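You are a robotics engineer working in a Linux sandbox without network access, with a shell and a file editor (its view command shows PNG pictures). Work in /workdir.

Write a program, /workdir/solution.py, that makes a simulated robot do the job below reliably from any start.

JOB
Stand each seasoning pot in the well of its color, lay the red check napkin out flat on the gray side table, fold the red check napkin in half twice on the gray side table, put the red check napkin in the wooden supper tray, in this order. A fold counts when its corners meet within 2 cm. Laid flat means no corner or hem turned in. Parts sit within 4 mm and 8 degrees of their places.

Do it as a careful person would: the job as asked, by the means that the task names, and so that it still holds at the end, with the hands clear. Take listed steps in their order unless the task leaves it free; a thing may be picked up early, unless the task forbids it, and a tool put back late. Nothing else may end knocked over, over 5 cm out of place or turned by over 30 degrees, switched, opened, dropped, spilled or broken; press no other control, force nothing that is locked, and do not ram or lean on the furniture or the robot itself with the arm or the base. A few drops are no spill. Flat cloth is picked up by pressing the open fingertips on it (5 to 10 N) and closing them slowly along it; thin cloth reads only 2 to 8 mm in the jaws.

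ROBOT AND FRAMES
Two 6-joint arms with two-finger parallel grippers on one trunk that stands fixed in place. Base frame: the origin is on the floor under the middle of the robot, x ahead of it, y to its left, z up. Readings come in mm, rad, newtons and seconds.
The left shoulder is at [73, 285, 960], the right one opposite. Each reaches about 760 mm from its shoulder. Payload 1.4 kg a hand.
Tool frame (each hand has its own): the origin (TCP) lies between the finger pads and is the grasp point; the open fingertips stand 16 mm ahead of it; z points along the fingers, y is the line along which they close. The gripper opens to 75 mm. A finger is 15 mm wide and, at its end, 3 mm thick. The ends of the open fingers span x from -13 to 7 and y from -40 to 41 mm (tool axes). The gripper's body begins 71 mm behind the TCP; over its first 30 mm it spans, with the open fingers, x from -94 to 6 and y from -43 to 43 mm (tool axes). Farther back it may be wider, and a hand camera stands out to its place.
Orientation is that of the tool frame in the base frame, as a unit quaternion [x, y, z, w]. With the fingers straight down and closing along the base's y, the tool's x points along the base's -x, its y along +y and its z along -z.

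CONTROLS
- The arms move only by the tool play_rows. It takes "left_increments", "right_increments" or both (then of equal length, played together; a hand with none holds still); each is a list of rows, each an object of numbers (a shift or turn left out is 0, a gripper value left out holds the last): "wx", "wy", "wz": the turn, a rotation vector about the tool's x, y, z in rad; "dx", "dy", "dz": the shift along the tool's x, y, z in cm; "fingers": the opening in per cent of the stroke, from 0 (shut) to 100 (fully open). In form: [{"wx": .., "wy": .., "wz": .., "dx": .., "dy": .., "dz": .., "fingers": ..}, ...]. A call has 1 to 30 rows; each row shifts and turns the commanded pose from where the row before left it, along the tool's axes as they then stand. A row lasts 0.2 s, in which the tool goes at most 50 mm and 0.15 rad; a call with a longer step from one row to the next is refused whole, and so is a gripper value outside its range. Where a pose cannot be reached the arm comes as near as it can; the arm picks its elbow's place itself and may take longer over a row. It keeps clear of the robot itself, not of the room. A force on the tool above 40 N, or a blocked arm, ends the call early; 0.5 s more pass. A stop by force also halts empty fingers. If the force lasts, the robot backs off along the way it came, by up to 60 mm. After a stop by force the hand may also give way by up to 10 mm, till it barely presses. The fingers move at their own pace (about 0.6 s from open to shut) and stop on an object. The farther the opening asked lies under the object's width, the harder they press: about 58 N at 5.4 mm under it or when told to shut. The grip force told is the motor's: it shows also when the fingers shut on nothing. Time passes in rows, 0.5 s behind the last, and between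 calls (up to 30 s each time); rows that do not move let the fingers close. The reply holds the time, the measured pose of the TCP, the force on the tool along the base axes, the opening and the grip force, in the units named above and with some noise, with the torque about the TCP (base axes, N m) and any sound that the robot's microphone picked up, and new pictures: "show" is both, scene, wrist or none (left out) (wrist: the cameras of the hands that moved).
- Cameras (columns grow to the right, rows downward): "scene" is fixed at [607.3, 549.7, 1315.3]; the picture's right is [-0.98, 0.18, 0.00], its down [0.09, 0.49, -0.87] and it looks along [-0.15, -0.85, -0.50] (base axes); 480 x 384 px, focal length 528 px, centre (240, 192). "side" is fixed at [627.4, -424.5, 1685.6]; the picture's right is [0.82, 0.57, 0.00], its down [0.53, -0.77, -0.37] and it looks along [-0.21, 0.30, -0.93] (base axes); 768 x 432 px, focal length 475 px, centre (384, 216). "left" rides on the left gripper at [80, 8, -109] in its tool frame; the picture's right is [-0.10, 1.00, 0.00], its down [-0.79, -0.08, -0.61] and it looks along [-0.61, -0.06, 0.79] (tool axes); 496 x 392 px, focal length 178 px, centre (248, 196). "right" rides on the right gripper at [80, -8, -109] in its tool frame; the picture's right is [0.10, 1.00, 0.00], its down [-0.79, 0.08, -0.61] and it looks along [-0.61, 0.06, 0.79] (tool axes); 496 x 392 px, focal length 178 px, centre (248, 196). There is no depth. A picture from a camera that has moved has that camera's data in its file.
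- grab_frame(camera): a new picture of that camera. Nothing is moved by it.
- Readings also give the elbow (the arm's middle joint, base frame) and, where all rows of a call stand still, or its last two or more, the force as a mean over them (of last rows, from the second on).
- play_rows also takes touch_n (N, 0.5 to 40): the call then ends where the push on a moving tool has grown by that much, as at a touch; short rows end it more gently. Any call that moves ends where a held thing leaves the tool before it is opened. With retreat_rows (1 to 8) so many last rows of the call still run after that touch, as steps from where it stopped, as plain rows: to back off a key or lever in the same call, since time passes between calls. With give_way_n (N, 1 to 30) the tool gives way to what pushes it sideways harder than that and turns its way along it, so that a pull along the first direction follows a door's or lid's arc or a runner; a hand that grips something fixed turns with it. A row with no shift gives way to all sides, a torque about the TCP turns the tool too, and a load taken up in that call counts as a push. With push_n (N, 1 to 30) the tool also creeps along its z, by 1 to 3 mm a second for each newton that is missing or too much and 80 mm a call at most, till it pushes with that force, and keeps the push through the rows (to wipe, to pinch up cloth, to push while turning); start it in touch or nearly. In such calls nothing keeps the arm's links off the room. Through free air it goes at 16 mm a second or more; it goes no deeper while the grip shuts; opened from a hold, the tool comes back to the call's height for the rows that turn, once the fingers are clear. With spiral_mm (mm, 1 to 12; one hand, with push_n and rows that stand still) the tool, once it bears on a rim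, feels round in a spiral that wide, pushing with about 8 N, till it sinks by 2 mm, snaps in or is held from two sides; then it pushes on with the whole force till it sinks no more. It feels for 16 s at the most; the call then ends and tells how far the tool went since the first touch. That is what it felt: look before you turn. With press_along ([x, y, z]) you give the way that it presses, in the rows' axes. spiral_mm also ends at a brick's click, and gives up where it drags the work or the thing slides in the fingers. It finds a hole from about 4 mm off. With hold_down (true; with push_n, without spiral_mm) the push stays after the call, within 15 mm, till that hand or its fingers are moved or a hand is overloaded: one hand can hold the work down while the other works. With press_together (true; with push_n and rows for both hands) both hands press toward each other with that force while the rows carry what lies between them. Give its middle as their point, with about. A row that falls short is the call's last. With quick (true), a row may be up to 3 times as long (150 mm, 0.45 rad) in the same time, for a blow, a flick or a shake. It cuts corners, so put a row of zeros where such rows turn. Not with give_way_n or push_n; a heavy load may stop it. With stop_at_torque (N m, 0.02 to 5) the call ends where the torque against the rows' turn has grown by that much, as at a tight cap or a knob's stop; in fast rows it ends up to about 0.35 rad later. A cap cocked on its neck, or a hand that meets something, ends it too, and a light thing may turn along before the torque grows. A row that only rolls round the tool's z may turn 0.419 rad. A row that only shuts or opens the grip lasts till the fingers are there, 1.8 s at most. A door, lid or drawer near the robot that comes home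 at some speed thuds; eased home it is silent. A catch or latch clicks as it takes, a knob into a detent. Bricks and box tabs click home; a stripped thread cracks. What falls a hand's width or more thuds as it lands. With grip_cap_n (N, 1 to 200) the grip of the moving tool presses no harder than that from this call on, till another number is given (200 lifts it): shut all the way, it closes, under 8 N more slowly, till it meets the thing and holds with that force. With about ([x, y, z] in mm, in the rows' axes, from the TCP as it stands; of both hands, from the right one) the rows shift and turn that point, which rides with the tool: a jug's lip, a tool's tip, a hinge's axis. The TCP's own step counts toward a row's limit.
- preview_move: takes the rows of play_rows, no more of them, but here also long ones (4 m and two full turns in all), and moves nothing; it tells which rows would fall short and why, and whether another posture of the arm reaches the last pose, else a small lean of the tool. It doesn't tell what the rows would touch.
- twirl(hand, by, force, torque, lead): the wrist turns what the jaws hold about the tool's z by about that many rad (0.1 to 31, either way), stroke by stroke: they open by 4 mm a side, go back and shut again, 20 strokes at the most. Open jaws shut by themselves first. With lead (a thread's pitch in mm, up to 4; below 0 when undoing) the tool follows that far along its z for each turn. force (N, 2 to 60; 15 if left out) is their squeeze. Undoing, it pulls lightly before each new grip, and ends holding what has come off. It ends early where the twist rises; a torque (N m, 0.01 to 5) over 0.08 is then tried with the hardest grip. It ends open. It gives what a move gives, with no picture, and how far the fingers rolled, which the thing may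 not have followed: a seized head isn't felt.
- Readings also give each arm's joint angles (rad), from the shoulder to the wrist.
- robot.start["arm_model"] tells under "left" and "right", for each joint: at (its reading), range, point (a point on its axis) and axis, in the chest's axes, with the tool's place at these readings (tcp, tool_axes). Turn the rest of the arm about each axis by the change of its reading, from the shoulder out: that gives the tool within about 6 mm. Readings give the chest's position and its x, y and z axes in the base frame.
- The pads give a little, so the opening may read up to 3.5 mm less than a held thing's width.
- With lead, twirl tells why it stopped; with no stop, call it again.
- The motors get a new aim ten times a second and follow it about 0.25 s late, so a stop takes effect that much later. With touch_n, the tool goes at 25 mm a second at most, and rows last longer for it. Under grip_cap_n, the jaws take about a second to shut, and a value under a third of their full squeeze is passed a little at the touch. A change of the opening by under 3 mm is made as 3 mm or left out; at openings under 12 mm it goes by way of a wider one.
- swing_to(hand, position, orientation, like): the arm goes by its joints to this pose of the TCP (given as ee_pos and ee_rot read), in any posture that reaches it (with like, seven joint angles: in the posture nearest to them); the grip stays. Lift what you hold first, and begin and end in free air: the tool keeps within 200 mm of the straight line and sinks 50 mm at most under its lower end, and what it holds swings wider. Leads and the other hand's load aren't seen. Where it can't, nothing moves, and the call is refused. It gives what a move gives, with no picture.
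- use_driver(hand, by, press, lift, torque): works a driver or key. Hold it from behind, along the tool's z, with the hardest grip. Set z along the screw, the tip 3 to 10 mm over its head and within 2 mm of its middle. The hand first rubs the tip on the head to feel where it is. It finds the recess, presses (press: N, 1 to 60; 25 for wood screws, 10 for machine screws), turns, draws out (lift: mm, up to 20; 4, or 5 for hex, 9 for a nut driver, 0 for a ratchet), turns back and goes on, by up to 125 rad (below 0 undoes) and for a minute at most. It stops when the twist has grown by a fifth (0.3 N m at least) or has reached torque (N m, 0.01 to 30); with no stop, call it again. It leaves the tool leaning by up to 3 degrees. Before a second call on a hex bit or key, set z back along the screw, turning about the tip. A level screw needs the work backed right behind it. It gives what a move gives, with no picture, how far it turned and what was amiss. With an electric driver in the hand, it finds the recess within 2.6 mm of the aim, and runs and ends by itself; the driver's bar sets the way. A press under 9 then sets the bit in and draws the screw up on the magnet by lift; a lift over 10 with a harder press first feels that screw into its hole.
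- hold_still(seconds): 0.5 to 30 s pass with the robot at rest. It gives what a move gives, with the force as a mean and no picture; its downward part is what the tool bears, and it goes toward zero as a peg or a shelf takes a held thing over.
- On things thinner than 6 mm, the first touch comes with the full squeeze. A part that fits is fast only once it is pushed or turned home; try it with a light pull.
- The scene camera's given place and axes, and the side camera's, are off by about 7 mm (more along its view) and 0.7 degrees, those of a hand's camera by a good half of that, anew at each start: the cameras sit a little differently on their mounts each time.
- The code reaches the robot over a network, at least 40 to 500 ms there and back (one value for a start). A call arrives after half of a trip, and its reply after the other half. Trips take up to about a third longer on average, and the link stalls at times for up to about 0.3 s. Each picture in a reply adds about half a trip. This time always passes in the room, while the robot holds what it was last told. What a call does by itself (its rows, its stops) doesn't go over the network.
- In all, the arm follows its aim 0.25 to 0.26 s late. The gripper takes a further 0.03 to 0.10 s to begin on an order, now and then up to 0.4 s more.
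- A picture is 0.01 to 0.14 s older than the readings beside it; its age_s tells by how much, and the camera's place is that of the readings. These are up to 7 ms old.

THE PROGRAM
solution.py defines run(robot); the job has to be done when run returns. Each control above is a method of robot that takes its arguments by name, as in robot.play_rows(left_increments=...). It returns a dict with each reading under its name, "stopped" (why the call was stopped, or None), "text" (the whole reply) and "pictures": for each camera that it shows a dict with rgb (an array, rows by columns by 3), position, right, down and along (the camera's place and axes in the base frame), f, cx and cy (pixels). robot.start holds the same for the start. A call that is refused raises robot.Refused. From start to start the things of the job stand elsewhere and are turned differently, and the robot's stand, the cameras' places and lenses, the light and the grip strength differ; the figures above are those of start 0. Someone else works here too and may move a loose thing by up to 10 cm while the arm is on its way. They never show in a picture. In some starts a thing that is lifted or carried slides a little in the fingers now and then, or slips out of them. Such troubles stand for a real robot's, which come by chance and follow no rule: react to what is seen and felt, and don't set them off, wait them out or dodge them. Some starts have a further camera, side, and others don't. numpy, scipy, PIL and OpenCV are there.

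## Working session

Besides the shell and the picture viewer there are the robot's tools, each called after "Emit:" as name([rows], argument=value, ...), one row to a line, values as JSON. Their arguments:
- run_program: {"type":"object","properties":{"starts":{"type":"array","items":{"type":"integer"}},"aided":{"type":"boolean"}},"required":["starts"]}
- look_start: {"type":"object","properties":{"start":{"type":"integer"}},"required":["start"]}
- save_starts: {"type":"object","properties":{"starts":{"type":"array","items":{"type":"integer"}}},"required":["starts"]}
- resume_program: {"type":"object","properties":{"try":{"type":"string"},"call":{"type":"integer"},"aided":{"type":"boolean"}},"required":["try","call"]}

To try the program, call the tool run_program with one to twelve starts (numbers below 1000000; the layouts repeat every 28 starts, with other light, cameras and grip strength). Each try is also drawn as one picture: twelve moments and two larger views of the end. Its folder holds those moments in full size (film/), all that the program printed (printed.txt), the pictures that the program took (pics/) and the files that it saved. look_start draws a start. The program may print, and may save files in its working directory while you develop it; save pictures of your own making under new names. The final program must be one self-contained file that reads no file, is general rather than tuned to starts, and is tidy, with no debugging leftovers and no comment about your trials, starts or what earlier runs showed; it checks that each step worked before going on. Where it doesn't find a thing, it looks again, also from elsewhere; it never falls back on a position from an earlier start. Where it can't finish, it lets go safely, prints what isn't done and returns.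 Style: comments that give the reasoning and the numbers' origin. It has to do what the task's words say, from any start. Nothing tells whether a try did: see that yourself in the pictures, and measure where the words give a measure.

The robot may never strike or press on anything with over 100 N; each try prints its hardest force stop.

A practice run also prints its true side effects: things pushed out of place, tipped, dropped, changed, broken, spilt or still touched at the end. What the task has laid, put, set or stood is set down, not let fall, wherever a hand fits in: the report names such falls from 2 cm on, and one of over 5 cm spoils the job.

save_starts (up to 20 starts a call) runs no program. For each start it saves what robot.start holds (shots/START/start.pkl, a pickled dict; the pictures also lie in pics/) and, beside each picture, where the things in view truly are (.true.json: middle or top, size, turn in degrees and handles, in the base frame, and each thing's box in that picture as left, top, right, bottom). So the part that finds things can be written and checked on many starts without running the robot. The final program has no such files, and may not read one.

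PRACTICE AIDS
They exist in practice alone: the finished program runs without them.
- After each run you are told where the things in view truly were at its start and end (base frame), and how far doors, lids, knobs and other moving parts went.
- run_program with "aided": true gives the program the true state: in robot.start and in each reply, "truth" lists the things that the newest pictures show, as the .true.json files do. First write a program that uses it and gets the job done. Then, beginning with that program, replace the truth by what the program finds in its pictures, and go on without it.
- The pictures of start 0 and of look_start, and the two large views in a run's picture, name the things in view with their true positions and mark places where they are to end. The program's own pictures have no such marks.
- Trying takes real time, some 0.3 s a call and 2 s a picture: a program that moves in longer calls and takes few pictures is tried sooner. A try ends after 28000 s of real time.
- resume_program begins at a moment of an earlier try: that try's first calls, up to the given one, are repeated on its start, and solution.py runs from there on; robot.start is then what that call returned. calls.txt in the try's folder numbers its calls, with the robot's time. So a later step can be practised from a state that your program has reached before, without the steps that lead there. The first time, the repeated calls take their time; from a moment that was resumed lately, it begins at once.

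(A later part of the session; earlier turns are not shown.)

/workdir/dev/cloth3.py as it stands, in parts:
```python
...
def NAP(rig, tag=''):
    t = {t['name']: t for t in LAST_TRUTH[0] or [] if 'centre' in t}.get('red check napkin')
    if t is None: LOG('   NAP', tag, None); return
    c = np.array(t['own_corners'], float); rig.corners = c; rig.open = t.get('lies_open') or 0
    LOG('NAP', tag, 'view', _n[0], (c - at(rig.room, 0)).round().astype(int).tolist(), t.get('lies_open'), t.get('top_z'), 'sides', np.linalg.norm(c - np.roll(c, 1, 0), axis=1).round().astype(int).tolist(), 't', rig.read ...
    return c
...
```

Emit:
run_program(starts=[124,125,126,127,128,129,130,131,132,133,134,137], aided=true)

```text
start 124: the program ran to its end; ended at 1465 s after 869 calls; force stops 0; side effects: none; picture: runs/119_start124/film.png
truly, at the start (base frame, mm): white seasoning pot middle [349.0, -391.0, 768.0], turned -94.0 degrees; black seasoning pot middle [328.0, -209.0, 768.0], turned -130.0 degrees; red seasoning pot middle [304.0, -453.0, 768.0], turned -83.0 degrees; green seasoning pot middle [472.0, -209.0, 768.0], turned 67.0 degrees; red check napkin middle [472.0, -63.0, 762.0], its own corners [[417.0, -82.0, 745.0], [471.0, -143.0, 741.0], [514.0, -113.0, 741.0], [456.0, 76.0, 753.0]], 21% lying open; gray side table top [485.0, 65.0, 740.0], turned -90.0 degrees; wooden supper tray top [557.0, -380.0, 745.0], turned -90.0 degrees; piston ring middle [420.0, 170.0, 744.0], turned -90.0 degrees; roll of ground lamb middle [510.0, 167.0, 777.0], turned -90.0 degrees; small ceramic coaster middle [510.0, 167.0, 743.0], turned 0.0 degrees; piston middle [425.0, 255.0, 757.0], turned -90.0 degrees; hand wheel middle [347.0, 285.0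, 747.0], turned -90.0 degrees; wooden supper tray middle [530.0, -380.0, 752.0], turned -90.0 degrees; stuffer barrel middle [510.0, 249.0, 782.0], turned -90.0 degrees; stuffing nozzle middle [350.0, 382.0, 750.0], turned 0.0 degrees
truly, at the end (base frame, mm): white seasoning pot middle [420.0, -298.0, 774.0], turned -4.0 degrees; black seasoning pot middle [418.0, -352.0, 774.0], turned -130.0 degrees; red seasoning pot middle [418.0, -406.0, 774.0], turned 7.0 degrees; green seasoning pot middle [419.0, -460.0, 774.0], turned 67.0 degrees; red check napkin middle [452.0, -56.0, 742.0], its own corners [[540.0, 85.0, 756.0], [309.0, 88.0, 741.0], [317.0, -204.0, 741.0], [548.0, -196.0, 749.0]], 89% lying open; gray side table top [485.0, 65.0, 740.0], turned -90.0 degrees; wooden supper tray top [557.0, -380.0, 745.0], turned -90.0 degrees; hand wheel middle [347.0, 285.0, 747.0], turned -90.0 degrees; stuffing nozzle middle [350.0, 382.0, 750.0], turned 0.0 degrees; spindle middle [355.0, 490.0, 784.0], turned 0.0 degrees; spindle holder middle [355.0, 490.0, 755.0], turned -90.0 degrees; piston middle [425.0, 255.0, 757.0], turned -90.0 degrees; piston ring middle [420.0, 170.0, 744.0], turned -90.0 degrees; stuffer base middle [473.0, 385.0, 820.0], turned -90.0 degrees; brass nut middle [333.0, 557.0, 747.0], turned 0.0 degrees; stuffer barrel middle [510.0, 249.0, 782.0], turned -90.0 degrees
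solution.py:1856: RuntimeWarning: Mean of empty slice.
  ends = [cloth[abs(s - s.max() + inset) < 19].mean(0) for s in circle(16) @ cloth.T]
  ret = um.true_divide(
0.21 0.23 0.42 0.83 0.73 0.69 0.74 0.74 0.74 0.69 0.72 0.71 0.76 0.78 0.77 0.76 0.79 0.89

start 125: the program ran to its end; ended at 1933 s after 1162 calls; force stops 0; side effects: none; picture: runs/119_start125/film.png
truly, at the start (base frame, mm): white seasoning pot middle [324.0, -368.0, 768.0], turned 4.0 degrees; black seasoning pot middle [458.0, -225.0, 768.0], turned -170.0 degrees; red seasoning pot middle [325.0, -437.0, 768.0], turned -176.0 degrees; green seasoning pot middle [319.0, -216.0, 768.0], turned 70.0 degrees; red check napkin middle [542.0, -19.0, 756.0], its own corners [[503.0, -31.0, 749.0], [553.0, -100.0, 741.0], [594.0, -53.0, 742.0], [500.0, 99.0, 741.0]], 23% lying open; gray side table top [485.0, 65.0, 740.0], turned -90.0 degrees; wooden supper tray top [557.0, -380.0, 745.0], turned -90.0 degrees; piston ring middle [420.0, 170.0, 744.0], turned -90.0 degrees; roll of ground lamb middle [510.0, 167.0, 777.0], turned -90.0 degrees; wooden supper tray middle [530.0, -380.0, 752.0], turned -90.0 degrees; hand wheel middle [347.0, 285.0, 747.0], turned -90.0 degrees; piston middle [425.0, 255.0, 757.0], turned -90.0 degrees; small ceramic coaster middle [510.0, 167.0, 743.0], turned 0.0 degrees; stuffer barrel middle [510.0, 249.0, 782.0], turned -90.0 degrees; stuffing nozzle middle [350.0, 382.0, 750.0], turned 0.0 degrees; stuffer base middle [473.0, 385.0, 820.0], turned -90.0 degrees
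truly, at the end (base frame, mm): white seasoning pot middle [419.0, -298.0, 774.0], turned 64.0 degrees; black seasoning pot middle [419.0, -353.0, 774.0], turned -171.0 degrees; red seasoning pot middle [418.0, -406.0, 774.0], turned -85.0 degrees; green seasoning pot middle [420.0, -461.0, 774.0], turned 69.0 degrees; red check napkin middle [553.0, -387.0, 751.0], its own corners [[497.0, -302.0, 759.0], [502.0, -315.0, 763.0], [492.0, -335.0, 761.0], [495.0, -303.0, 759.0]], 25% lying open; gray side table top [485.0, 65.0, 740.0], turned -90.0 degrees; wooden supper tray top [557.0, -380.0, 745.0], turned -90.0 degrees; hand wheel middle [347.0, 285.0, 747.0], turned -90.0 degrees; stuffing nozzle middle [350.0, 382.0, 750.0], turned 0.0 degrees; piston middle [425.0, 255.0, 757.0], turned -90.0 degrees; piston ring middle [420.0, 170.0, 744.0], turned -90.0 degrees; stuffer base middle [473.0, 385.0, 820.0], turned -90.0 degrees; stuffer barrel middle [510.0, 249.0, 782.0], turned -90.0 degrees; wooden supper tray middle [530.0, -380.0, 752.0], turned -90.0 degrees; roll of ground lamb middle [510.0, 167.0, 777.0], turned -90.0 degrees; small ceramic coaster middle [510.0, 167.0, 743.0], turned 0.0 degrees
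0.23 0.22 0.26 0.62 0.71 0.73 0.68 0.98 0.84 0.73 0.97 0.96 0.98 fl264 0.96 (the right hand has no way to [ 536. -154) 0.96 (the right hand has no way to [ 536. -154) 0.96 (the right hand has no way to [ 536. -153) 0.96 0.93 0.95 fl281 0.97 fl277 fl281 ac13 st11 st11 sq26 sq25 [2, 14, 14, 22, 32, 33]

start 126: the program ran to its end; ended at 2773 s after 1693 calls; force stops 1, the hardest at 49 N; side effects: none; picture: runs/119_start126/film.png
truly, at the start (base frame, mm): white seasoning pot middle [334.0, -475.0, 768.0], turned -69.0 degrees; black seasoning pot middle [338.0, -347.0, 768.0], turned -173.0 degrees; red seasoning pot middle [334.0, -549.0, 768.0], turned 158.0 degrees; green seasoning pot middle [379.0, -143.0, 768.0], turned 14.0 degrees; red check napkin middle [581.0, -80.0, 759.0], its own corners [[501.0, -68.0, 741.0], [528.0, -169.0, 741.0], [662.0, -115.0, 741.0], [571.0, 34.0, 765.0]], 28% lying open; gray side table top [485.0, 15.0, 740.0], turned -90.0 degrees; wooden supper tray top [557.0, -430.0, 745.0], turned -90.0 degrees; piston ring middle [420.0, 120.0, 744.0], turned -90.0 degrees; roll of ground lamb middle [510.0, 117.0, 777.0], turned -90.0 degrees; hand wheel middle [347.0, 235.0, 747.0], turned -90.0 degrees; piston middle [425.0, 205.0, 757.0], turned -90.0 degrees; small ceramic coaster middle [510.0, 117.0, 743.0], turned 0.0 degrees; stuffer barrel middle [510.0, 199.0, 782.0], turned -90.0 degrees; wooden supper tray middle [530.0, -430.0, 752.0], turned -90.0 degrees; stuffing nozzle middle [350.0, 332.0, 750.0], turned 0.0 degrees; stuffer base middle [473.0, 335.0, 820.0], turned -90.0 degrees
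truly, at the end (base frame, mm): white seasoning pot middle [420.0, -349.0, 774.0], turned -101.0 degrees; black seasoning pot middle [418.0, -403.0, 774.0], turned -173.0 degrees; red seasoning pot middle [418.0, -457.0, 774.0], turned -127.0 degrees; green seasoning pot middle [420.0, -511.0, 774.0], turned 14.0 degrees; red check napkin middle [384.0, -53.0, 740.0], its own corners [[267.0, 13.0, 697.0], [521.0, 11.0, 752.0], [530.0, 10.0, 756.0], [259.0, 18.0, 717.0]], 47% lying open; gray side table top [485.0, 15.0, 740.0], turned -90.0 degrees; wooden supper tray top [557.0, -430.0, 745.0], turned -90.0 degrees; stuffing nozzle middle [350.0, 332.0, 750.0], turned 0.0 degrees; hand wheel middle [347.0, 235.0, 747.0], turned -90.0 degrees; piston middle [425.0, 205.0, 757.0], turned -90.0 degrees; stuffer base middle [473.0, 335.0, 820.0], turned -90.0 degrees; piston ring middle [421.0, 120.0, 744.0], turned -89.0 degrees; crossbar middle [443.0, 510.0, 746.0], turned -90.0 degrees; stuffer barrel middle [510.0, 199.0, 782.0], turned -90.0 degrees; wooden supper tray middle [530.0, -430.0, 752.0], turned -90.0 degrees; roll of ground lamb middle [510.0, 117.0, 777.0], turned -90.0 degrees
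0.28 (the left hand has no way to [ 410.  -17.) 0.45 0.64 0.66 0.58 0.66 0.84 0.83 0.63 0.87 0.9 0.89 0.89 0.88 0.91 fl278 fl284 ac17 st17 st25 nofold st23 nofold st21 nofold st22 nofold st22 st22 nofold st21 nofold st22 nofold st21 nofold st21 nofold st22 nofold st22 nofold st22 nofold st22 nofold st22 nofold st22 nofold st22 nofold st22 nofold st22 nofold st22 nofold st22 nofold st22 nofold 0.47

start 127: the program ran to its end; ended at 955 s after 538 calls; force stops 0; side effects: none; picture: runs/119_start127/film.png
truly, at the start (base frame, mm): white seasoning pot middle [343.0, -460.0, 768.0], turned -176.0 degrees; black seasoning pot middle [310.0, -336.0, 768.0], turned -3.0 degrees; red seasoning pot middle [344.0, -266.0, 768.0], turned 137.0 degrees; green seasoning pot middle [346.0, -399.0, 768.0], turned -94.0 degrees; red check napkin middle [526.0, -92.0, 758.0], its own corners [[478.0, -123.0, 742.0], [544.0, -177.0, 741.0], [585.0, -135.0, 741.0], [518.0, 40.0, 741.0]], 23% lying open; gray side table top [485.0, 15.0, 740.0], turned -90.0 degrees; wooden supper tray top [557.0, -430.0, 745.0], turned -90.0 degrees; piston ring middle [420.0, 120.0, 744.0], turned -90.0 degrees; wooden supper tray middle [530.0, -430.0, 752.0], turned -90.0 degrees; roll of ground lamb middle [510.0, 117.0, 777.0], turned -90.0 degrees; hand wheel middle [347.0, 235.0, 747.0], turned -90.0 degrees; piston middle [425.0, 205.0, 757.0], turned -90.0 degrees; small ceramic coaster middle [510.0, 117.0, 743.0], turned 0.0 degrees; stuffer barrel middle [510.0, 199.0, 782.0], turned -90.0 degrees; stuffing nozzle middle [350.0, 332.0, 750.0], turned 0.0 degrees; stuffer base middle [473.0, 335.0, 820.0], turned -90.0 degrees
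truly, at the end (base frame, mm): white seasoning pot middle [420.0, -350.0, 774.0], turned -72.0 degrees; black seasoning pot middle [420.0, -403.0, 774.0], turned 28.0 degrees; red seasoning pot middle [420.0, -458.0, 774.0], turned 137.0 degrees; green seasoning pot middle [418.0, -511.0, 774.0], turned -79.0 degrees; red check napkin middle [560.0, -451.0, 752.0], its own corners [[502.0, -364.0, 748.0], [509.0, -365.0, 748.0], [523.0, -366.0, 750.0], [519.0, -381.0, 753.0]], 26% lying open; gray side table top [485.0, 15.0, 740.0], turned -90.0 degrees; wooden supper tray top [557.0, -430.0, 745.0], turned -90.0 degrees; stuffing nozzle middle [350.0, 332.0, 750.0], turned 0.0 degrees; hand wheel middle [347.0, 235.0, 747.0], turned -90.0 degrees; piston middle [425.0, 205.0, 757.0], turned -90.0 degrees; stuffer base middle [473.0, 335.0, 820.0], turned -90.0 degrees; piston ring middle [420.0, 120.0, 744.0], turned -90.0 degrees; stuffer barrel middle [510.0, 199.0, 782.0], turned -90.0 degrees; wooden supper tray middle [530.0, -430.0, 752.0], turned -90.0 degrees; roll of ground lamb middle [510.0, 117.0, 777.0], turned -90.0 degrees; leaflet middle [629.0, 335.0, 887.0], turned -90.0 degrees
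0.23 0.25 0.34 0.39 fl280 fl286 ac17 st13 st13 sq26 sq23 [7, 14, 16, 20, 21, 25]

start 128: the program ran to its end; ended at 957 s after 540 calls; force stops 0; side effects: none; picture: runs/119_start128/film.png
truly, at the start (base frame, mm): white seasoning pot middle [383.0, -109.0, 768.0], turned -37.0 degrees; black seasoning pot middle [422.0, -188.0, 768.0], turned -86.0 degrees; red seasoning pot middle [392.0, -364.0, 768.0], turned 177.0 degrees; green seasoning pot middle [448.0, -104.0, 768.0], turned 101.0 degrees; red check napkin middle [566.0, -22.0, 763.0], its own corners [[518.0, -10.0, 741.0], [530.0, -112.0, 741.0], [640.0, -59.0, 743.0], [567.0, 106.0, 741.0]], 24% lying open; gray side table top [535.0, 65.0, 740.0], turned -90.0 degrees; wooden supper tray top [607.0, -380.0, 745.0], turned -90.0 degrees; piston ring middle [470.0, 170.0, 744.0], turned -90.0 degrees; hand wheel middle [397.0, 285.0, 747.0], turned -90.0 degrees; wooden supper tray middle [580.0, -380.0, 752.0], turned -90.0 degrees; piston middle [475.0, 255.0, 757.0], turned -90.0 degrees; roll of ground lamb middle [560.0, 167.0, 777.0], turned -90.0 degrees; small ceramic coaster middle [560.0, 167.0, 743.0], turned 0.0 degrees; stuffer barrel middle [560.0, 249.0, 782.0], turned -90.0 degrees; stuffing nozzle middle [400.0, 382.0, 750.0], turned 0.0 degrees
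truly, at the end (base frame, mm): white seasoning pot middle [469.0, -298.0, 774.0], turned 8.0 degrees; black seasoning pot middle [470.0, -352.0, 774.0], turned -86.0 degrees; red seasoning pot middle [468.0, -406.0, 774.0], turned -93.0 degrees; green seasoning pot middle [470.0, -461.0, 774.0], turned 101.0 degrees; red check napkin middle [594.0, -353.0, 755.0], its own corners [[527.0, -226.0, 748.0], [533.0, -235.0, 753.0], [699.0, -343.0, 747.0], [697.0, -348.0, 748.0]], 35% lying open; gray side table top [535.0, 65.0, 740.0], turned -90.0 degrees; wooden supper tray top [607.0, -380.0, 745.0], turned -90.0 degrees; hand wheel middle [397.0, 285.0, 747.0], turned -90.0 degrees; stuffing nozzle middle [400.0, 382.0, 750.0], turned 0.0 degrees; spindle middle [405.0, 490.0, 784.0], turned 0.0 degrees; spindle holder middle [405.0, 490.0, 755.0], turned -90.0 degrees; piston middle [475.0, 255.0, 757.0], turned -90.0 degrees; piston ring middle [470.0, 170.0, 744.0], turned -90.0 degrees; stuffer base middle [523.0, 385.0, 820.0], turned -90.0 degrees; stuffer barrel middle [560.0, 249.0, 782.0], turned -90.0 degrees; post sleeve middle [440.0, 570.0, 752.0], turned -90.0 degrees
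0.24 0.31 0.84 0.88 fl274 fl282 ac11 st12 st11 sq11 sq10 [5, 12, 198, 199, 208, 209]

start 129: the program ran to its end; ended at 1737 s after 885 calls; force stops 0; side effects: none; picture: runs/119_start129/film.png
truly, at the start (base frame, mm): white seasoning pot middle [335.0, -164.0, 768.0], turned 78.0 degrees; black seasoning pot middle [528.0, -96.0, 768.0], turned 51.0 degrees; red seasoning pot middle [334.0, -434.0, 768.0], turned -141.0 degrees; green seasoning pot middle [418.0, -123.0, 768.0], turned 46.0 degrees; red check napkin middle [478.0, -26.0, 761.0], its own corners [[426.0, -61.0, 744.0], [496.0, -100.0, 741.0], [535.0, -21.0, 771.0], [420.0, 79.0, 741.0]], 18% lying open; gray side table top [485.0, 115.0, 740.0], turned -90.0 degrees; wooden supper tray top [557.0, -330.0, 745.0], turned -90.0 degrees; wooden supper tray middle [530.0, -330.0, 752.0], turned -90.0 degrees; piston ring middle [420.0, 220.0, 744.0], turned -90.0 degrees; roll of ground lamb middle [510.0, 217.0, 777.0], turned -90.0 degrees; hand wheel middle [347.0, 335.0, 747.0], turned -90.0 degrees; piston middle [425.0, 305.0, 757.0], turned -90.0 degrees; small ceramic coaster middle [510.0, 217.0, 743.0], turned 0.0 degrees; stuffer barrel middle [510.0, 299.0, 782.0], turned -90.0 degrees
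truly, at the end (base frame, mm): white seasoning pot middle [419.0, -249.0, 774.0], turned 78.0 degrees; black seasoning pot middle [418.0, -303.0, 774.0], turned 65.0 degrees; red seasoning pot middle [418.0, -356.0, 774.0], turned -110.0 degrees; green seasoning pot middle [419.0, -411.0, 774.0], turned 46.0 degrees; red check napkin middle [342.0, -39.0, 744.0], its own corners [[260.0, 42.0, 742.0], [271.0, 42.0, 741.0], [271.0, 22.0, 740.0], [378.0, -35.0, 740.0]], 28% lying open; gray side table top [485.0, 115.0, 740.0], turned -90.0 degrees; wooden supper tray top [557.0, -330.0, 745.0], turned -90.0 degrees; hand wheel middle [347.0, 335.0, 747.0], turned -90.0 degrees; stuffing nozzle middle [350.0, 432.0, 750.0], turned 0.0 degrees; piston middle [425.0, 305.0, 757.0], turned -90.0 degrees; spindle middle [355.0, 540.0, 784.0], turned 0.0 degrees; piston ring middle [420.0, 220.0, 744.0], turned -90.0 degrees; spindle holder middle [355.0, 540.0, 755.0], turned -90.0 degrees; stuffer barrel middle [510.0, 299.0, 782.0], turned -90.0 degrees; stuffer base middle [473.0, 435.0, 820.0], turned -90.0 degrees; roll of ground lamb middle [510.0, 217.0, 777.0], turned -90.0 degrees
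0.18 0.52 fl280 fl278 ac14 st13 st12 nofold st13 nofold st29 nofold st11 st12 nofold st11 st11 nofold st11 0.45 ac12 st12 st12 0.28 0.28 0.28 0.28

start 130: the program ran to its end; ended at 1375 s after 712 calls; force stops 0; side effects: none; picture: runs/119_start130/film.png
truly, at the start (base frame, mm): white seasoning pot middle [348.0, -507.0, 768.0], turned -96.0 degrees; black seasoning pot middle [358.0, -254.0, 768.0], turned -35.0 degrees; red seasoning pot middle [342.0, -582.0, 768.0], turned -14.0 degrees; green seasoning pot middle [327.0, -426.0, 768.0], turned -168.0 degrees; red check napkin middle [509.0, -211.0, 761.0], its own corners [[448.0, -223.0, 748.0], [510.0, -294.0, 741.0], [561.0, -254.0, 777.0], [471.0, -83.0, 741.0]], 18% lying open; gray side table top [485.0, -35.0, 740.0], turned -90.0 degrees; wooden supper tray top [557.0, -480.0, 745.0], turned -90.0 degrees; piston ring middle [420.0, 70.0, 744.0], turned -90.0 degrees; hand wheel middle [347.0, 185.0, 747.0], turned -90.0 degrees; roll of ground lamb middle [510.0, 67.0, 777.0], turned -90.0 degrees; piston middle [425.0, 155.0, 757.0], turned -90.0 degrees; small ceramic coaster middle [510.0, 67.0, 743.0], turned 0.0 degrees; stuffer barrel middle [510.0, 149.0, 782.0], turned -90.0 degrees; wooden supper tray middle [530.0, -480.0, 752.0], turned -90.0 degrees; stuffing nozzle middle [350.0, 282.0, 750.0], turned 0.0 degrees; stuffer base middle [473.0, 285.0, 820.0], turned -90.0 degrees
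truly, at the end (base frame, mm): white seasoning pot middle [419.0, -399.0, 774.0], turned -81.0 degrees; black seasoning pot middle [418.0, -453.0, 774.0], turned -35.0 degrees; red seasoning pot middle [419.0, -506.0, 774.0], turned 2.0 degrees; green seasoning pot middle [420.0, -561.0, 774.0], turned -169.0 degrees; red check napkin middle [368.0, -123.0, 756.0], its own corners [[389.0, -69.0, 745.0], [400.0, -63.0, 747.0], [401.0, -60.0, 751.0], [373.0, -254.0, 741.0]], 20% lying open; gray side table top [485.0, -35.0, 740.0], turned -90.0 degrees; wooden supper tray top [557.0, -480.0, 745.0], turned -90.0 degrees; spindle middle [355.0, 390.0, 784.0], turned 0.0 degrees; stuffing nozzle middle [350.0, 282.0, 750.0], turned 0.0 degrees; spindle holder middle [355.0, 390.0, 755.0], turned -90.0 degrees; brass nut middle [333.0, 457.0, 747.0], turned 0.0 degrees; hand wheel middle [347.0, 185.0, 747.0], turned -90.0 degrees; post sleeve middle [390.0, 470.0, 752.0], turned -90.0 degrees; brass nut middle [333.0, 515.0, 747.0], turned 0.0 degrees; stuffer base middle [473.0, 285.0, 820.0], turned -90.0 degrees; post sleeve middle [390.0, 520.0, 752.0], turned -90.0 degrees
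0.18 0.4 0.93 fl277 ac26 st26 st22 0.26 0.23 0.26 0.25 0.24 0.23 0.2

start 131: the program ran to its end; ended at 1976 s after 1132 calls; force stops 0; side effects: none; picture: runs/119_start131/film.png
truly, at the start (base frame, mm): white seasoning pot middle [330.0, -445.0, 768.0], turned -16.0 degrees; black seasoning pot middle [366.0, -147.0, 768.0], turned 43.0 degrees; red seasoning pot middle [310.0, -524.0, 768.0], turned -38.0 degrees; green seasoning pot middle [407.0, -272.0, 768.0], turned 20.0 degrees; red check napkin middle [503.0, -137.0, 760.0], its own corners [[454.0, -158.0, 741.0], [520.0, -212.0, 741.0], [573.0, -158.0, 756.0], [486.0, -7.0, 741.0]], 20% lying open; gray side table top [485.0, 15.0, 740.0], turned -90.0 degrees; wooden supper tray top [557.0, -430.0, 745.0], turned -90.0 degrees; piston ring middle [420.0, 120.0, 744.0], turned -90.0 degrees; roll of ground lamb middle [510.0, 117.0, 777.0], turned -90.0 degrees; hand wheel middle [347.0, 235.0, 747.0], turned -90.0 degrees; piston middle [425.0, 205.0, 757.0], turned -90.0 degrees; small ceramic coaster middle [510.0, 117.0, 743.0], turned 0.0 degrees; stuffer barrel middle [510.0, 199.0, 782.0], turned -90.0 degrees; wooden supper tray middle [530.0, -430.0, 752.0], turned -90.0 degrees; stuffing nozzle middle [350.0, 332.0, 750.0], turned 0.0 degrees
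truly, at the end (base frame, mm): white seasoning pot middle [420.0, -348.0, 774.0], turned 29.0 degrees; black seasoning pot middle [420.0, -402.0, 774.0], turned 43.0 degrees; red seasoning pot middle [419.0, -456.0, 774.0], turned -8.0 degrees; green seasoning pot middle [420.0, -510.0, 774.0], turned 20.0 degrees; red check napkin middle [549.0, -387.0, 754.0], its own corners [[485.0, -272.0, 742.0], [491.0, -273.0, 741.0], [638.0, -346.0, 748.0], [594.0, -381.0, 749.0]], 35% lying open; gray side table top [485.0, 15.0, 740.0], turned -90.0 degrees; wooden supper tray top [557.0, -430.0, 745.0], turned -90.0 degrees; stuffing nozzle middle [350.0, 332.0, 750.0], turned 0.0 degrees; hand wheel middle [347.0, 235.0, 747.0], turned -90.0 degrees; piston middle [425.0, 205.0, 757.0], turned -90.0 degrees; stuffer base middle [473.0, 335.0, 820.0], turned -90.0 degrees; piston ring middle [420.0, 120.0, 744.0], turned -90.0 degrees; stuffer barrel middle [510.0, 199.0, 782.0], turned -90.0 degrees; wooden supper tray middle [530.0, -430.0, 752.0], turned -90.0 degrees; roll of ground lamb middle [510.0, 117.0, 777.0], turned -90.0 degrees; leaflet middle [629.0, 335.0, 887.0], turned -90.0 degrees
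0.2 0.33 0.37 0.78 0.89 0.97 0.8 0.39 0.39 0.4 0.41 0.43 0.97 0.79 0.86 0.78 0.8 fl281 0.98 fl278 fl284 ac7 st14 st14 sq23 sq25 [6, 56, 149, 154, 164, 170]

start 132: the program ran to its end; ended at 1318 s after 763 calls; force stops 0; side effects: none; picture: runs/119_start132/film.png
truly, at the start (base frame, mm): white seasoning pot middle [345.0, -383.0, 768.0], turned -35.0 degrees; black seasoning pot middle [334.0, -261.0, 768.0], turned 86.0 degrees; red seasoning pot middle [322.0, -493.0, 768.0], turned -101.0 degrees; green seasoning pot middle [498.0, -214.0, 768.0], turned 179.0 degrees; red check napkin middle [474.0, -35.0, 758.0], its own corners [[436.0, -28.0, 741.0], [456.0, -106.0, 742.0], [519.0, -99.0, 741.0], [502.0, 94.0, 741.0]], 21% lying open; gray side table top [485.0, 65.0, 740.0], turned -90.0 degrees; wooden supper tray top [557.0, -380.0, 745.0], turned -90.0 degrees; wooden supper tray middle [530.0, -380.0, 752.0], turned -90.0 degrees; piston ring middle [420.0, 170.0, 744.0], turned -90.0 degrees; roll of ground lamb middle [510.0, 167.0, 777.0], turned -90.0 degrees; small ceramic coaster middle [510.0, 167.0, 743.0], turned 0.0 degrees; piston middle [425.0, 255.0, 757.0], turned -90.0 degrees; hand wheel middle [347.0, 285.0, 747.0], turned -90.0 degrees; stuffer barrel middle [510.0, 249.0, 782.0], turned -90.0 degrees
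truly, at the end (base frame, mm): white seasoning pot middle [420.0, -298.0, 774.0], turned 55.0 degrees; black seasoning pot middle [420.0, -352.0, 774.0], turned 85.0 degrees; red seasoning pot middle [419.0, -406.0, 774.0], turned -71.0 degrees; green seasoning pot middle [420.0, -460.0, 774.0], turned 178.0 degrees; red check napkin middle [366.0, -21.0, 741.0], its own corners [[404.0, -2.0, 741.0], [259.0, -175.0, 730.0], [278.0, 83.0, 690.0], [465.0, 97.0, 741.0]], 65% lying open; gray side table top [485.0, 65.0, 740.0], turned -90.0 degrees; wooden supper tray top [557.0, -380.0, 745.0], turned -90.0 degrees; hand wheel middle [347.0, 285.0, 747.0], turned -90.0 degrees; stuffing nozzle middle [350.0, 382.0, 750.0], turned 0.0 degrees; spindle middle [355.0, 490.0, 784.0], turned 0.0 degrees; spindle holder middle [355.0, 490.0, 755.0], turned -90.0 degrees; piston middle [425.0, 255.0, 757.0], turned -90.0 degrees; piston ring middle [420.0, 170.0, 744.0], turned -90.0 degrees; stuffer base middle [473.0, 385.0, 820.0], turned -90.0 degrees; brass nut middle [333.0, 557.0, 747.0], turned 0.0 degrees; stuffer barrel middle [510.0, 249.0, 782.0], turned -90.0 degrees
0.21 0.37 (the napkin has slipped) 0.18 0.23 0.54 0.57 0.57 0.35 (the napkin has slipped) 0.22 (the napkin has slipped) 0.19 0.26 0.33 0.66 0.74 0.65

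start 133: the program ran to its end; ended at 1761 s after 826 calls; force stops 0; side effects: none; picture: runs/119_start133/film.png
truly, at the start (base frame, mm): white seasoning pot middle [310.0, -398.0, 768.0], turned 167.0 degrees; black seasoning pot middle [315.0, -247.0, 768.0], turned 75.0 degrees; red seasoning pot middle [323.0, -488.0, 768.0], turned -74.0 degrees; green seasoning pot middle [383.0, -172.0, 768.0], turned 114.0 degrees; red check napkin middle [468.0, -109.0, 757.0], its own corners [[429.0, -104.0, 741.0], [456.0, -177.0, 741.0], [533.0, -158.0, 742.0], [522.0, 25.0, 741.0]], 24% lying open; gray side table top [485.0, 15.0, 740.0], turned -90.0 degrees; wooden supper tray top [557.0, -430.0, 745.0], turned -90.0 degrees; wooden supper tray middle [530.0, -430.0, 752.0], turned -90.0 degrees; piston ring middle [420.0, 120.0, 744.0], turned -90.0 degrees; roll of ground lamb middle [510.0, 117.0, 777.0], turned -90.0 degrees; hand wheel middle [347.0, 235.0, 747.0], turned -90.0 degrees; piston middle [425.0, 205.0, 757.0], turned -90.0 degrees; small ceramic coaster middle [510.0, 117.0, 743.0], turned 0.0 degrees; stuffer barrel middle [510.0, 199.0, 782.0], turned -90.0 degrees; stuffing nozzle middle [350.0, 332.0, 750.0], turned 0.0 degrees
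truly, at the end (base frame, mm): white seasoning pot middle [420.0, -348.0, 774.0], turned -148.0 degrees; black seasoning pot middle [419.0, -403.0, 774.0], turned 76.0 degrees; red seasoning pot middle [418.0, -457.0, 774.0], turned -165.0 degrees; green seasoning pot middle [419.0, -510.0, 774.0], turned 114.0 degrees; red check napkin middle [387.0, -51.0, 740.0], its own corners [[274.0, 22.0, 713.0], [533.0, 22.0, 741.0], [532.0, 15.0, 742.0], [262.0, 14.0, 735.0]], 46% lying open; gray side table top [485.0, 15.0, 740.0], turned -90.0 degrees; wooden supper tray top [557.0, -430.0, 745.0], turned -90.0 degrees; stuffing nozzle middle [350.0, 332.0, 750.0], turned 0.0 degrees; spindle middle [355.0, 440.0, 784.0], turned 0.0 degrees; hand wheel middle [347.0, 235.0, 747.0], turned -90.0 degrees; spindle holder middle [355.0, 440.0, 755.0], turned -90.0 degrees; brass nut middle [333.0, 507.0, 747.0], turned 0.0 degrees; piston middle [425.0, 205.0, 757.0], turned -90.0 degrees; stuffer base middle [473.0, 335.0, 820.0], turned -90.0 degrees; post sleeve middle [390.0, 520.0, 752.0], turned -90.0 degrees; brass nut middle [333.0, 565.0, 747.0], turned 0.0 degrees
0.24 0.33 0.87 0.96 fl282 0.98 0.95 0.95 fl267 fl280 ac16 st15 st23 nofold st17 st16 nofold st16 st16 nofold st17 nofold 0.46

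start 134: the program ran to its end; ended at 1671 s after 992 calls; force stops 0; side effects: none; picture: runs/119_start134/film.png
truly, at the start (base frame, mm): white seasoning pot middle [310.0, -396.0, 768.0], turned -88.0 degrees; black seasoning pot middle [435.0, -218.0, 768.0], turned 5.0 degrees; red seasoning pot middle [319.0, -493.0, 768.0], turned -64.0 degrees; green seasoning pot middle [348.0, -304.0, 768.0], turned -79.0 degrees; red check napkin middle [509.0, -88.0, 759.0], its own corners [[459.0, -92.0, 741.0], [493.0, -165.0, 741.0], [566.0, -139.0, 741.0], [538.0, 53.0, 741.0]], 24% lying open; gray side table top [485.0, 65.0, 740.0], turned -90.0 degrees; wooden supper tray top [557.0, -380.0, 745.0], turned -90.0 degrees; piston ring middle [420.0, 170.0, 744.0], turned -90.0 degrees; wooden supper tray middle [530.0, -380.0, 752.0], turned -90.0 degrees; roll of ground lamb middle [510.0, 167.0, 777.0], turned -90.0 degrees; small ceramic coaster middle [510.0, 167.0, 743.0], turned 0.0 degrees; hand wheel middle [347.0, 285.0, 747.0], turned -90.0 degrees; piston middle [425.0, 255.0, 757.0], turned -90.0 degrees; stuffer barrel middle [510.0, 249.0, 782.0], turned -90.0 degrees; stuffing nozzle middle [350.0, 382.0, 750.0], turned 0.0 degrees
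truly, at the end (base frame, mm): white seasoning pot middle [420.0, -298.0, 774.0], turned -43.0 degrees; black seasoning pot middle [420.0, -353.0, 774.0], turned 6.0 degrees; red seasoning pot middle [420.0, -408.0, 774.0], turned -33.0 degrees; green seasoning pot middle [419.0, -460.0, 774.0], turned -80.0 degrees; red check napkin middle [450.0, -97.0, 742.0], its own corners [[310.0, 58.0, 741.0], [314.0, -232.0, 741.0], [585.0, -253.0, 747.0], [593.0, 31.0, 741.0]], 96% lying open; gray side table top [485.0, 65.0, 740.0], turned -90.0 degrees; wooden supper tray top [557.0, -380.0, 745.0], turned -90.0 degrees; hand wheel middle [347.0, 285.0, 747.0], turned -90.0 degrees; piston middle [425.0, 255.0, 757.0], turned -90.0 degrees; stuffer base middle [473.0, 385.0, 820.0], turned -90.0 degrees; piston ring middle [438.0, 181.0, 744.0], turned -73.0 degrees; stuffer barrel middle [510.0, 249.0, 782.0], turned -90.0 degrees; wooden supper tray middle [530.0, -380.0, 752.0], turned -90.0 degrees; roll of ground lamb middle [510.0, 167.0, 777.0], turned -90.0 degrees; small ceramic coaster middle [510.0, 167.0, 743.0], turned 0.0 degrees; leaflet middle [629.0, 385.0, 887.0], turned -90.0 degrees
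0.24 0.33 0.38 0.88 0.89 0.87 0.89 0.96 0.97 0.76 fl283 0.96 0.94 0.98 0.95 fl280 0.95 0.88 0.88 0.97 0.96 0.96

start 137: the program ran to its end; ended at 1489 s after 869 calls; force stops 0; side effects: none; picture: runs/119_start137/film.png
truly, at the start (base frame, mm): white seasoning pot middle [426.0, -249.0, 768.0], turned 69.0 degrees; black seasoning pot middle [496.0, -282.0, 768.0], turned 70.0 degrees; red seasoning pot middle [380.0, -528.0, 768.0], turned 55.0 degrees; green seasoning pot middle [381.0, -435.0, 768.0], turned 83.0 degrees; red check napkin middle [549.0, -175.0, 759.0], its own corners [[499.0, -199.0, 746.0], [566.0, -252.0, 741.0], [621.0, -195.0, 741.0], [548.0, -50.0, 741.0]], 23% lying open; gray side table top [535.0, -35.0, 740.0], turned -90.0 degrees; wooden supper tray top [607.0, -480.0, 745.0], turned -90.0 degrees; piston ring middle [470.0, 70.0, 744.0], turned -90.0 degrees; hand wheel middle [397.0, 185.0, 747.0], turned -90.0 degrees; piston middle [475.0, 155.0, 757.0], turned -90.0 degrees; roll of ground lamb middle [560.0, 67.0, 777.0], turned -90.0 degrees; small ceramic coaster middle [560.0, 67.0, 743.0], turned 0.0 degrees; stuffer barrel middle [560.0, 149.0, 782.0], turned -90.0 degrees; stuffing nozzle middle [400.0, 282.0, 750.0], turned 0.0 degrees; wooden supper tray middle [580.0, -480.0, 752.0], turned -90.0 degrees; stuffer base middle [523.0, 285.0, 820.0], turned -90.0 degrees
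truly, at the end (base frame, mm): white seasoning pot middle [470.0, -398.0, 774.0], turned 114.0 degrees; black seasoning pot middle [470.0, -453.0, 774.0], turned 115.0 degrees; red seasoning pot middle [468.0, -507.0, 774.0], turned 55.0 degrees; green seasoning pot middle [468.0, -561.0, 774.0], turned 97.0 degrees; red check napkin middle [452.0, -163.0, 744.0], its own corners [[594.0, -248.0, 741.0], [569.0, -127.0, 755.0], [321.0, -188.0, 742.0], [306.0, -270.0, 736.0]], 61% lying open; gray side table top [535.0, -35.0, 740.0], turned -90.0 degrees; wooden supper tray top [607.0, -480.0, 745.0], turned -90.0 degrees; stuffing nozzle middle [400.0, 282.0, 750.0], turned 0.0 degrees; spindle holder middle [405.0, 390.0, 755.0], turned -90.0 degrees; hand wheel middle [397.0, 185.0, 747.0], turned -90.0 degrees; stuffer base middle [523.0, 285.0, 820.0], turned -90.0 degrees; piston middle [475.0, 155.0, 757.0], turned -90.0 degrees; crossbar middle [493.0, 460.0, 746.0], turned -90.0 degrees; piston ring middle [470.0, 70.0, 744.0], turned -90.0 degrees; stuffer barrel middle [560.0, 149.0, 782.0], turned -90.0 degrees
0.23 0.47 0.49 (the right hand has no way to [ 364. -280) 0.49 (the right hand has no way to [ 362. -282) 0.49 (the right hand has no way to [ 362. -278) 0.49 0.78 0.91 0.94 (the left hand has no way to [603. -24. 7) 0.21 (the napkin has slipped) 0.24 0.31 0.51 0.56 0.56 0.49 0.47 0.59 0.61
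```

```bash
cd /workdir; cat > dev/seq.sh <<'E'
for d in /workdir/runs/$1_start*; do echo -n "${d##*start}: "; grep -E "^NAP (op|tray)|^OP|^TROUBLE" $d/log.txt | sed -E 's/^NAP (op[0-9]+|tray).*\]\] ([0-9.]+|None) .*/\1=\2/; s/^op//; s/=0\./=./; s/^OP ([a-zA-Z]+) ?(-?[0-9]*).*/\1\2/; s/^TROUBLE.*/TROUBLE/; s/scoopHem/FLIP/; s/scoopSheet/FOLD/' | tr '\n' ' '; echo; done
E
bash dev/seq.sh 119; python3 - <<'E'
import glob,re,numpy as np
rows=[]
for d in sorted(glob.glob('/workdir/runs/119_*')):
    op=None
    for l in open(d+'/log.txt'):
        if l.startswith('OP'): op=l.split()[1]
        m=re.match(r'NAP (taut|shaken) view \d+ (\[\[.*\]\]) ([\d.]+)',l)
        if m:
            c=np.array(eval(m.group(2)));D=np.linalg.norm(c[:,None]-c[None],axis=2).sum()/12
            if m.group(1)=='taut': a=D,c[:,2].min()
            else: print(d[-3:],op,round(a[0]),round(D),'|',a[1],c[:,2].min(),end=' ;  ')
    print()
E
grep -c "no shake" runs/119*/log.txt | cut -d: -f2 | tr '\n' ' '; grep -h -E "STOP|TROUBLE" runs/119*/log.txt | cut -c1-110
```

```text
124: 0=.21 heap159 1=.23 heap129 2=.42 wide44 3=.83 slide 4=.73 wide15 5=.69 wide-3 6=.74 slide 7=.74 FLIP undo miss 8=.74 wide0 9=.69 slide 10=.72 FLIP undo miss 11=.71 wide-2 12=.76 slide 13=.78 FLIP undo miss 14=.77 wide5 15=.76 slide 16=.79 FLIP 17=.89 
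125: 0=.23 heap-49 miss 1=.22 heap-115 2=.26 hem-50 3=.62 slide 4=.71 FLIP 5=.73 slide 6=.68 FLIP 7=.98 slide 8=.84 slide 9=.73 wide-60 10=.97 slide 11=.96 FLIP 12=.98 slide 13=.98 slide 14=.96 slide TROUBLE 16=.96 slide TROUBLE 18=.96 slide TROUBLE 20=.96 wide-1 21=.93 slide 22=.95 FLIP 23=.97 slide 24=.97 FLIP 25=.97 slide 26=.97 FOLD 27=.51 turn89 28=.5 slide 29=.49 FOLD 30=.26 spin180 31=.27 tray-37 tray=.25 
126: 0=.28 heap-152 TROUBLE 2=.45 hem15 3=.64 slide 4=.66 slide 5=.58 wide12 6=.66 slide 7=.84 FLIP undo miss 8=.83 slide 9=.63 wide-44 10=.87 slide 11=.9 slide 12=.89 slide 13=.89 hem2 14=.88 slide 15=.91 FLIP 16=.96 slide 17=.96 FOLD 18=.5 turn84 19=.49 slide 20=.48 FOLD undo 22=.48 FOLD undo 24=.48 FOLD undo 26=.48 FOLD undo 28=.48 slide 29=.48 FOLD undo 31=.48 FOLD undo 33=.48 FOLD undo 35=.48 FOLD undo 37=.48 FOLD undo 39=.48 FOLD undo 41=.48 FOLD undo 43=.48 FOLD undo 45=.48 FOLD undo 47=.48 FOLD undo 49=.48 FOLD undo 51=.48 FOLD undo 53=.48 FOLD undo 55=.48 FOLD undo 57=.48 FOLD undo 59=.48 FOLD undo 61=.48 FOLD undo 63=.47 
127: 0=.23 slide 1=.25 heap-142 2=.34 heap-100 3=.39 wide27 4=.97 slide 5=.98 FOLD 6=.5 turn90 7=.48 slide 8=.49 FOLD 9=.27 spin180 10=.26 tray-60 tray=.26 
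128: 0=.24 heap177 1=.31 hem-45 2=.84 slide 3=.88 FLIP 4=.97 slide 5=.98 FOLD 6=.51 turn91 7=.5 slide 8=.5 FOLD 9=.25 spin180 10=.26 tray-50 tray=.35 
129: 0=.18 heap171 1=.52 wide43 2=.95 slide 3=.96 FOLD 4=.5 turn92 5=.5 slide 6=.5 FOLD undo 8=.48 FOLD undo 10=.47 FOLD undo 12=.47 slide 13=.48 FOLD undo 15=.47 slide 16=.47 FOLD undo 18=.46 slide 19=.45 slide 20=.49 turn90 21=.5 slide 22=.49 FOLD 23=.28 slide 24=.28 FLIP 25=.28 slide 26=.28 
130: 0=.18 heap135 1=.4 hem53 2=.93 slide 3=.95 FOLD 4=.49 turn87 5=.5 slide 6=.49 FOLD 7=.26 hem7 8=.23 heap104 9=.26 heap-137 miss 10=.25 heap-107 miss 11=.24 heap168 12=.23 heap-82 13=.2 
131: 0=.2 heap-172 1=.33 heap-178 2=.37 hem37 3=.78 slide 4=.89 FLIP 5=.97 slide 6=.8 wide20 7=.39 slide 8=.39 slide 9=.4 slide 10=.41 heap-121 11=.43 wide25 12=.97 slide 13=.79 wide-71 14=.86 slide 15=.78 slide 16=.8 FLIP 17=.98 slide 18=.98 FLIP 19=.97 slide 20=.99 FOLD 21=.48 turn85 22=.49 slide 23=.5 FOLD 24=.26 spin180 25=.26 tray-42 tray=.35 
132: 0=.21 heap135 1=.37 hem44 TROUBLE 3=.18 heap-153 4=.23 hem41 5=.54 slide 6=.57 FLIP caught undo miss 7=.57 heap44 8=.35 wide31 TROUBLE 10=.22 heap-135 TROUBLE 12=.19 fetch 13=.26 heap171 14=.33 wide13 15=.66 slide 16=.74 slide 17=.65 
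133: 0=.24 heap-172 1=.33 hem50 2=.87 slide 3=.96 FLIP 4=.97 slide 5=.98 wide1 6=.95 slide 7=.95 wide-5 8=.95 slide 9=.96 FOLD 10=.5 turn88 11=.49 slide 12=.48 FOLD undo 14=.48 slide 15=.48 FOLD undo 17=.48 slide 18=.48 FOLD undo 20=.48 FOLD undo 22=.46 
134: 0=.24 heap153 1=.33 heap-169 2=.38 wide33 3=.88 slide 4=.89 FLIP 5=.87 slide 6=.89 FLIP 7=.96 slide 8=.97 slide 9=.76 wide-67 10=.96 slide 11=.96 wide-1 12=.94 slide 13=.98 FLIP undo miss 14=.95 wide-7 15=.96 slide 16=.95 FLIP 17=.88 slide 18=.88 FLIP 19=.97 slide 20=.96 wide-1 21=.96 
137: 0=.23 heap-171 1=.47 wide43 2=.49 slide TROUBLE 4=.49 slide TROUBLE 6=.49 slide TROUBLE 8=.49 heap-130 9=.78 wide7 10=.91 slide 11=.94 FLIP TROUBLE 13=.21 heap35 TROUBLE 15=.24 slide 16=.31 FLIP 17=.51 slide 18=.56 FLIP undo miss 19=.56 slide 20=.49 hem-51 miss 21=.47 hem-18 22=.59 slide 23=.61 
124 heap 122 121 | 836 833 ;  124 heap 169 185 | 810 803 ;  124 wide 228 231 | 791 794 ;  124 wide 226 225 | 792 794 ;  124 wide 247 244 | 786 789 ;  124 wide 224 224 | 792 793 ;  124 wide 232 225 | 829 828 ;  124 wide 257 254 | 834 834 ;  
125 heap 135 135 | 937 936 ;  125 hem 201 204 | 792 792 ;  125 wide 245 247 | 782 783 ;  125 wide 247 244 | 786 790 ;  
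126 hem 191 192 | 759 757 ;  126 wide 168 169 | 868 871 ;  126 wide 236 241 | 780 782 ;  126 hem 218 216 | 776 778 ;  
127 heap 176 182 | 919 926 ;  127 heap 185 190 | 918 897 ;  127 wide 269 271 | 783 786 ;  
128 heap 152 164 | 904 905 ;  128 hem 223 221 | 790 787 ;  
129 heap 204 207 | 830 827 ;  129 wide 250 248 | 789 785 ;  
130 heap 201 204 | 876 874 ;  130 hem 269 272 | 756 759 ;  130 hem 96 97 | 962 962 ;  130 heap 129 128 | 1036 1039 ;  130 heap 94 93 | 1006 999 ;  130 heap 91 92 | 1029 1031 ;  
131 heap 168 167 | 884 884 ;  131 heap 147 148 | 959 952 ;  131 hem 261 264 | 814 809 ;  131 wide 274 278 | 768 759 ;  131 heap 205 199 | 889 888 ;  131 wide 261 265 | 793 793 ;  131 wide 244 253 | 781 786 ;  
132 heap 155 147 | 907 902 ;  132 hem 173 174 | 746 745 ;  132 heap 121 115 | 930 929 ;  132 hem 232 236 | 851 850 ;  132 heap 173 167 | 844 841 ;  132 wide 164 160 | 741 741 ;  132 heap 115 123 | 854 849 ;  132 heap 182 183 | 944 942 ;  132 wide 210 215 | 840 824 ;  
133 heap 172 170 | 916 911 ;  133 hem 261 268 | 784 786 ;  133 wide 258 255 | 781 780 ;  133 wide 275 276 | 791 793 ;  
134 heap 176 177 | 900 894 ;  134 heap 161 160 | 950 943 ;  134 wide 273 275 | 806 806 ;  134 wide 279 275 | 774 771 ;  134 wide 249 250 | 791 790 ;  134 wide 246 249 | 783 785 ;  134 wide 277 276 | 784 776 ;  
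137 heap 192 192 | 838 841 ;  137 wide 192 193 | 831 826 ;  137 heap 268 270 | 826 829 ;  137 wide 258 263 | 799 801 ;  137 heap 129 130 | 746 755 ;  137 hem 199 198 | 798 790 ;  
0 0 0 0 0 0 0 0 0 0 0 0    STOP ['left'] stopped in row 3 (left hand): the held thing left the tool; the commanded pose is now the  19
   STOP ['right'] stopped in row 3 (right hand): the held thing left the tool; the commanded pose is now the 3
TROUBLE the right hand has no way to [ 536. -154.  828.]
TROUBLE the right hand has no way to [ 536. -154.  828.]
TROUBLE the right hand has no way to [ 536. -153.  828.]
   STOP ['right'] stopped in row 4 (right hand): the force on the tool passed its limit at 49 N (the reading 9
TROUBLE the left hand has no way to [ 410.  -17. 1053.]
   STOP ['left', 'right'] stopped in row 2 (left hand): the held thing left the tool; the commanded pose is no
   STOP ['left', 'right'] stopped in row 18 (left hand): the held thing left the tool; the commanded pose is n
   STOP ['left', 'right'] stopped in row 3 (right hand): the held thing left the tool; the commanded pose is n
TROUBLE the napkin has slipped
   STOP ['left'] stopped in row 3 (left hand): the held thing left the tool; the commanded pose is now the  79
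TROUBLE the napkin has slipped
   STOP ['left'] stopped in row 4 (left hand): the held thing left the tool; the commanded pose is now the  87
TROUBLE the napkin has slipped
   STOP ['left', 'right'] stopped in row 1 (right hand): the held thing left the tool; the commanded pose is n
   STOP ['left', 'right'] stopped in row 2 (right hand): the held thing left the tool; the commanded pose is n
TROUBLE the right hand has no way to [ 364. -280.  752.]
TROUBLE the right hand has no way to [ 362. -282.  753.]
TROUBLE the right hand has no way to [ 362. -278.  752.]
TROUBLE the left hand has no way to [603. -24. 765.]
   STOP ['left', 'right'] stopped in row 3 (right hand): the held thing left the tool; the commanded pose is n
TROUBLE the napkin has slipped
```

```bash
cd /workdir; python3 dev/states.py 119 124,125,131,132,134,137 0.28 'op([0-9]|1[0-5])$'
```

```text
(no output)
```

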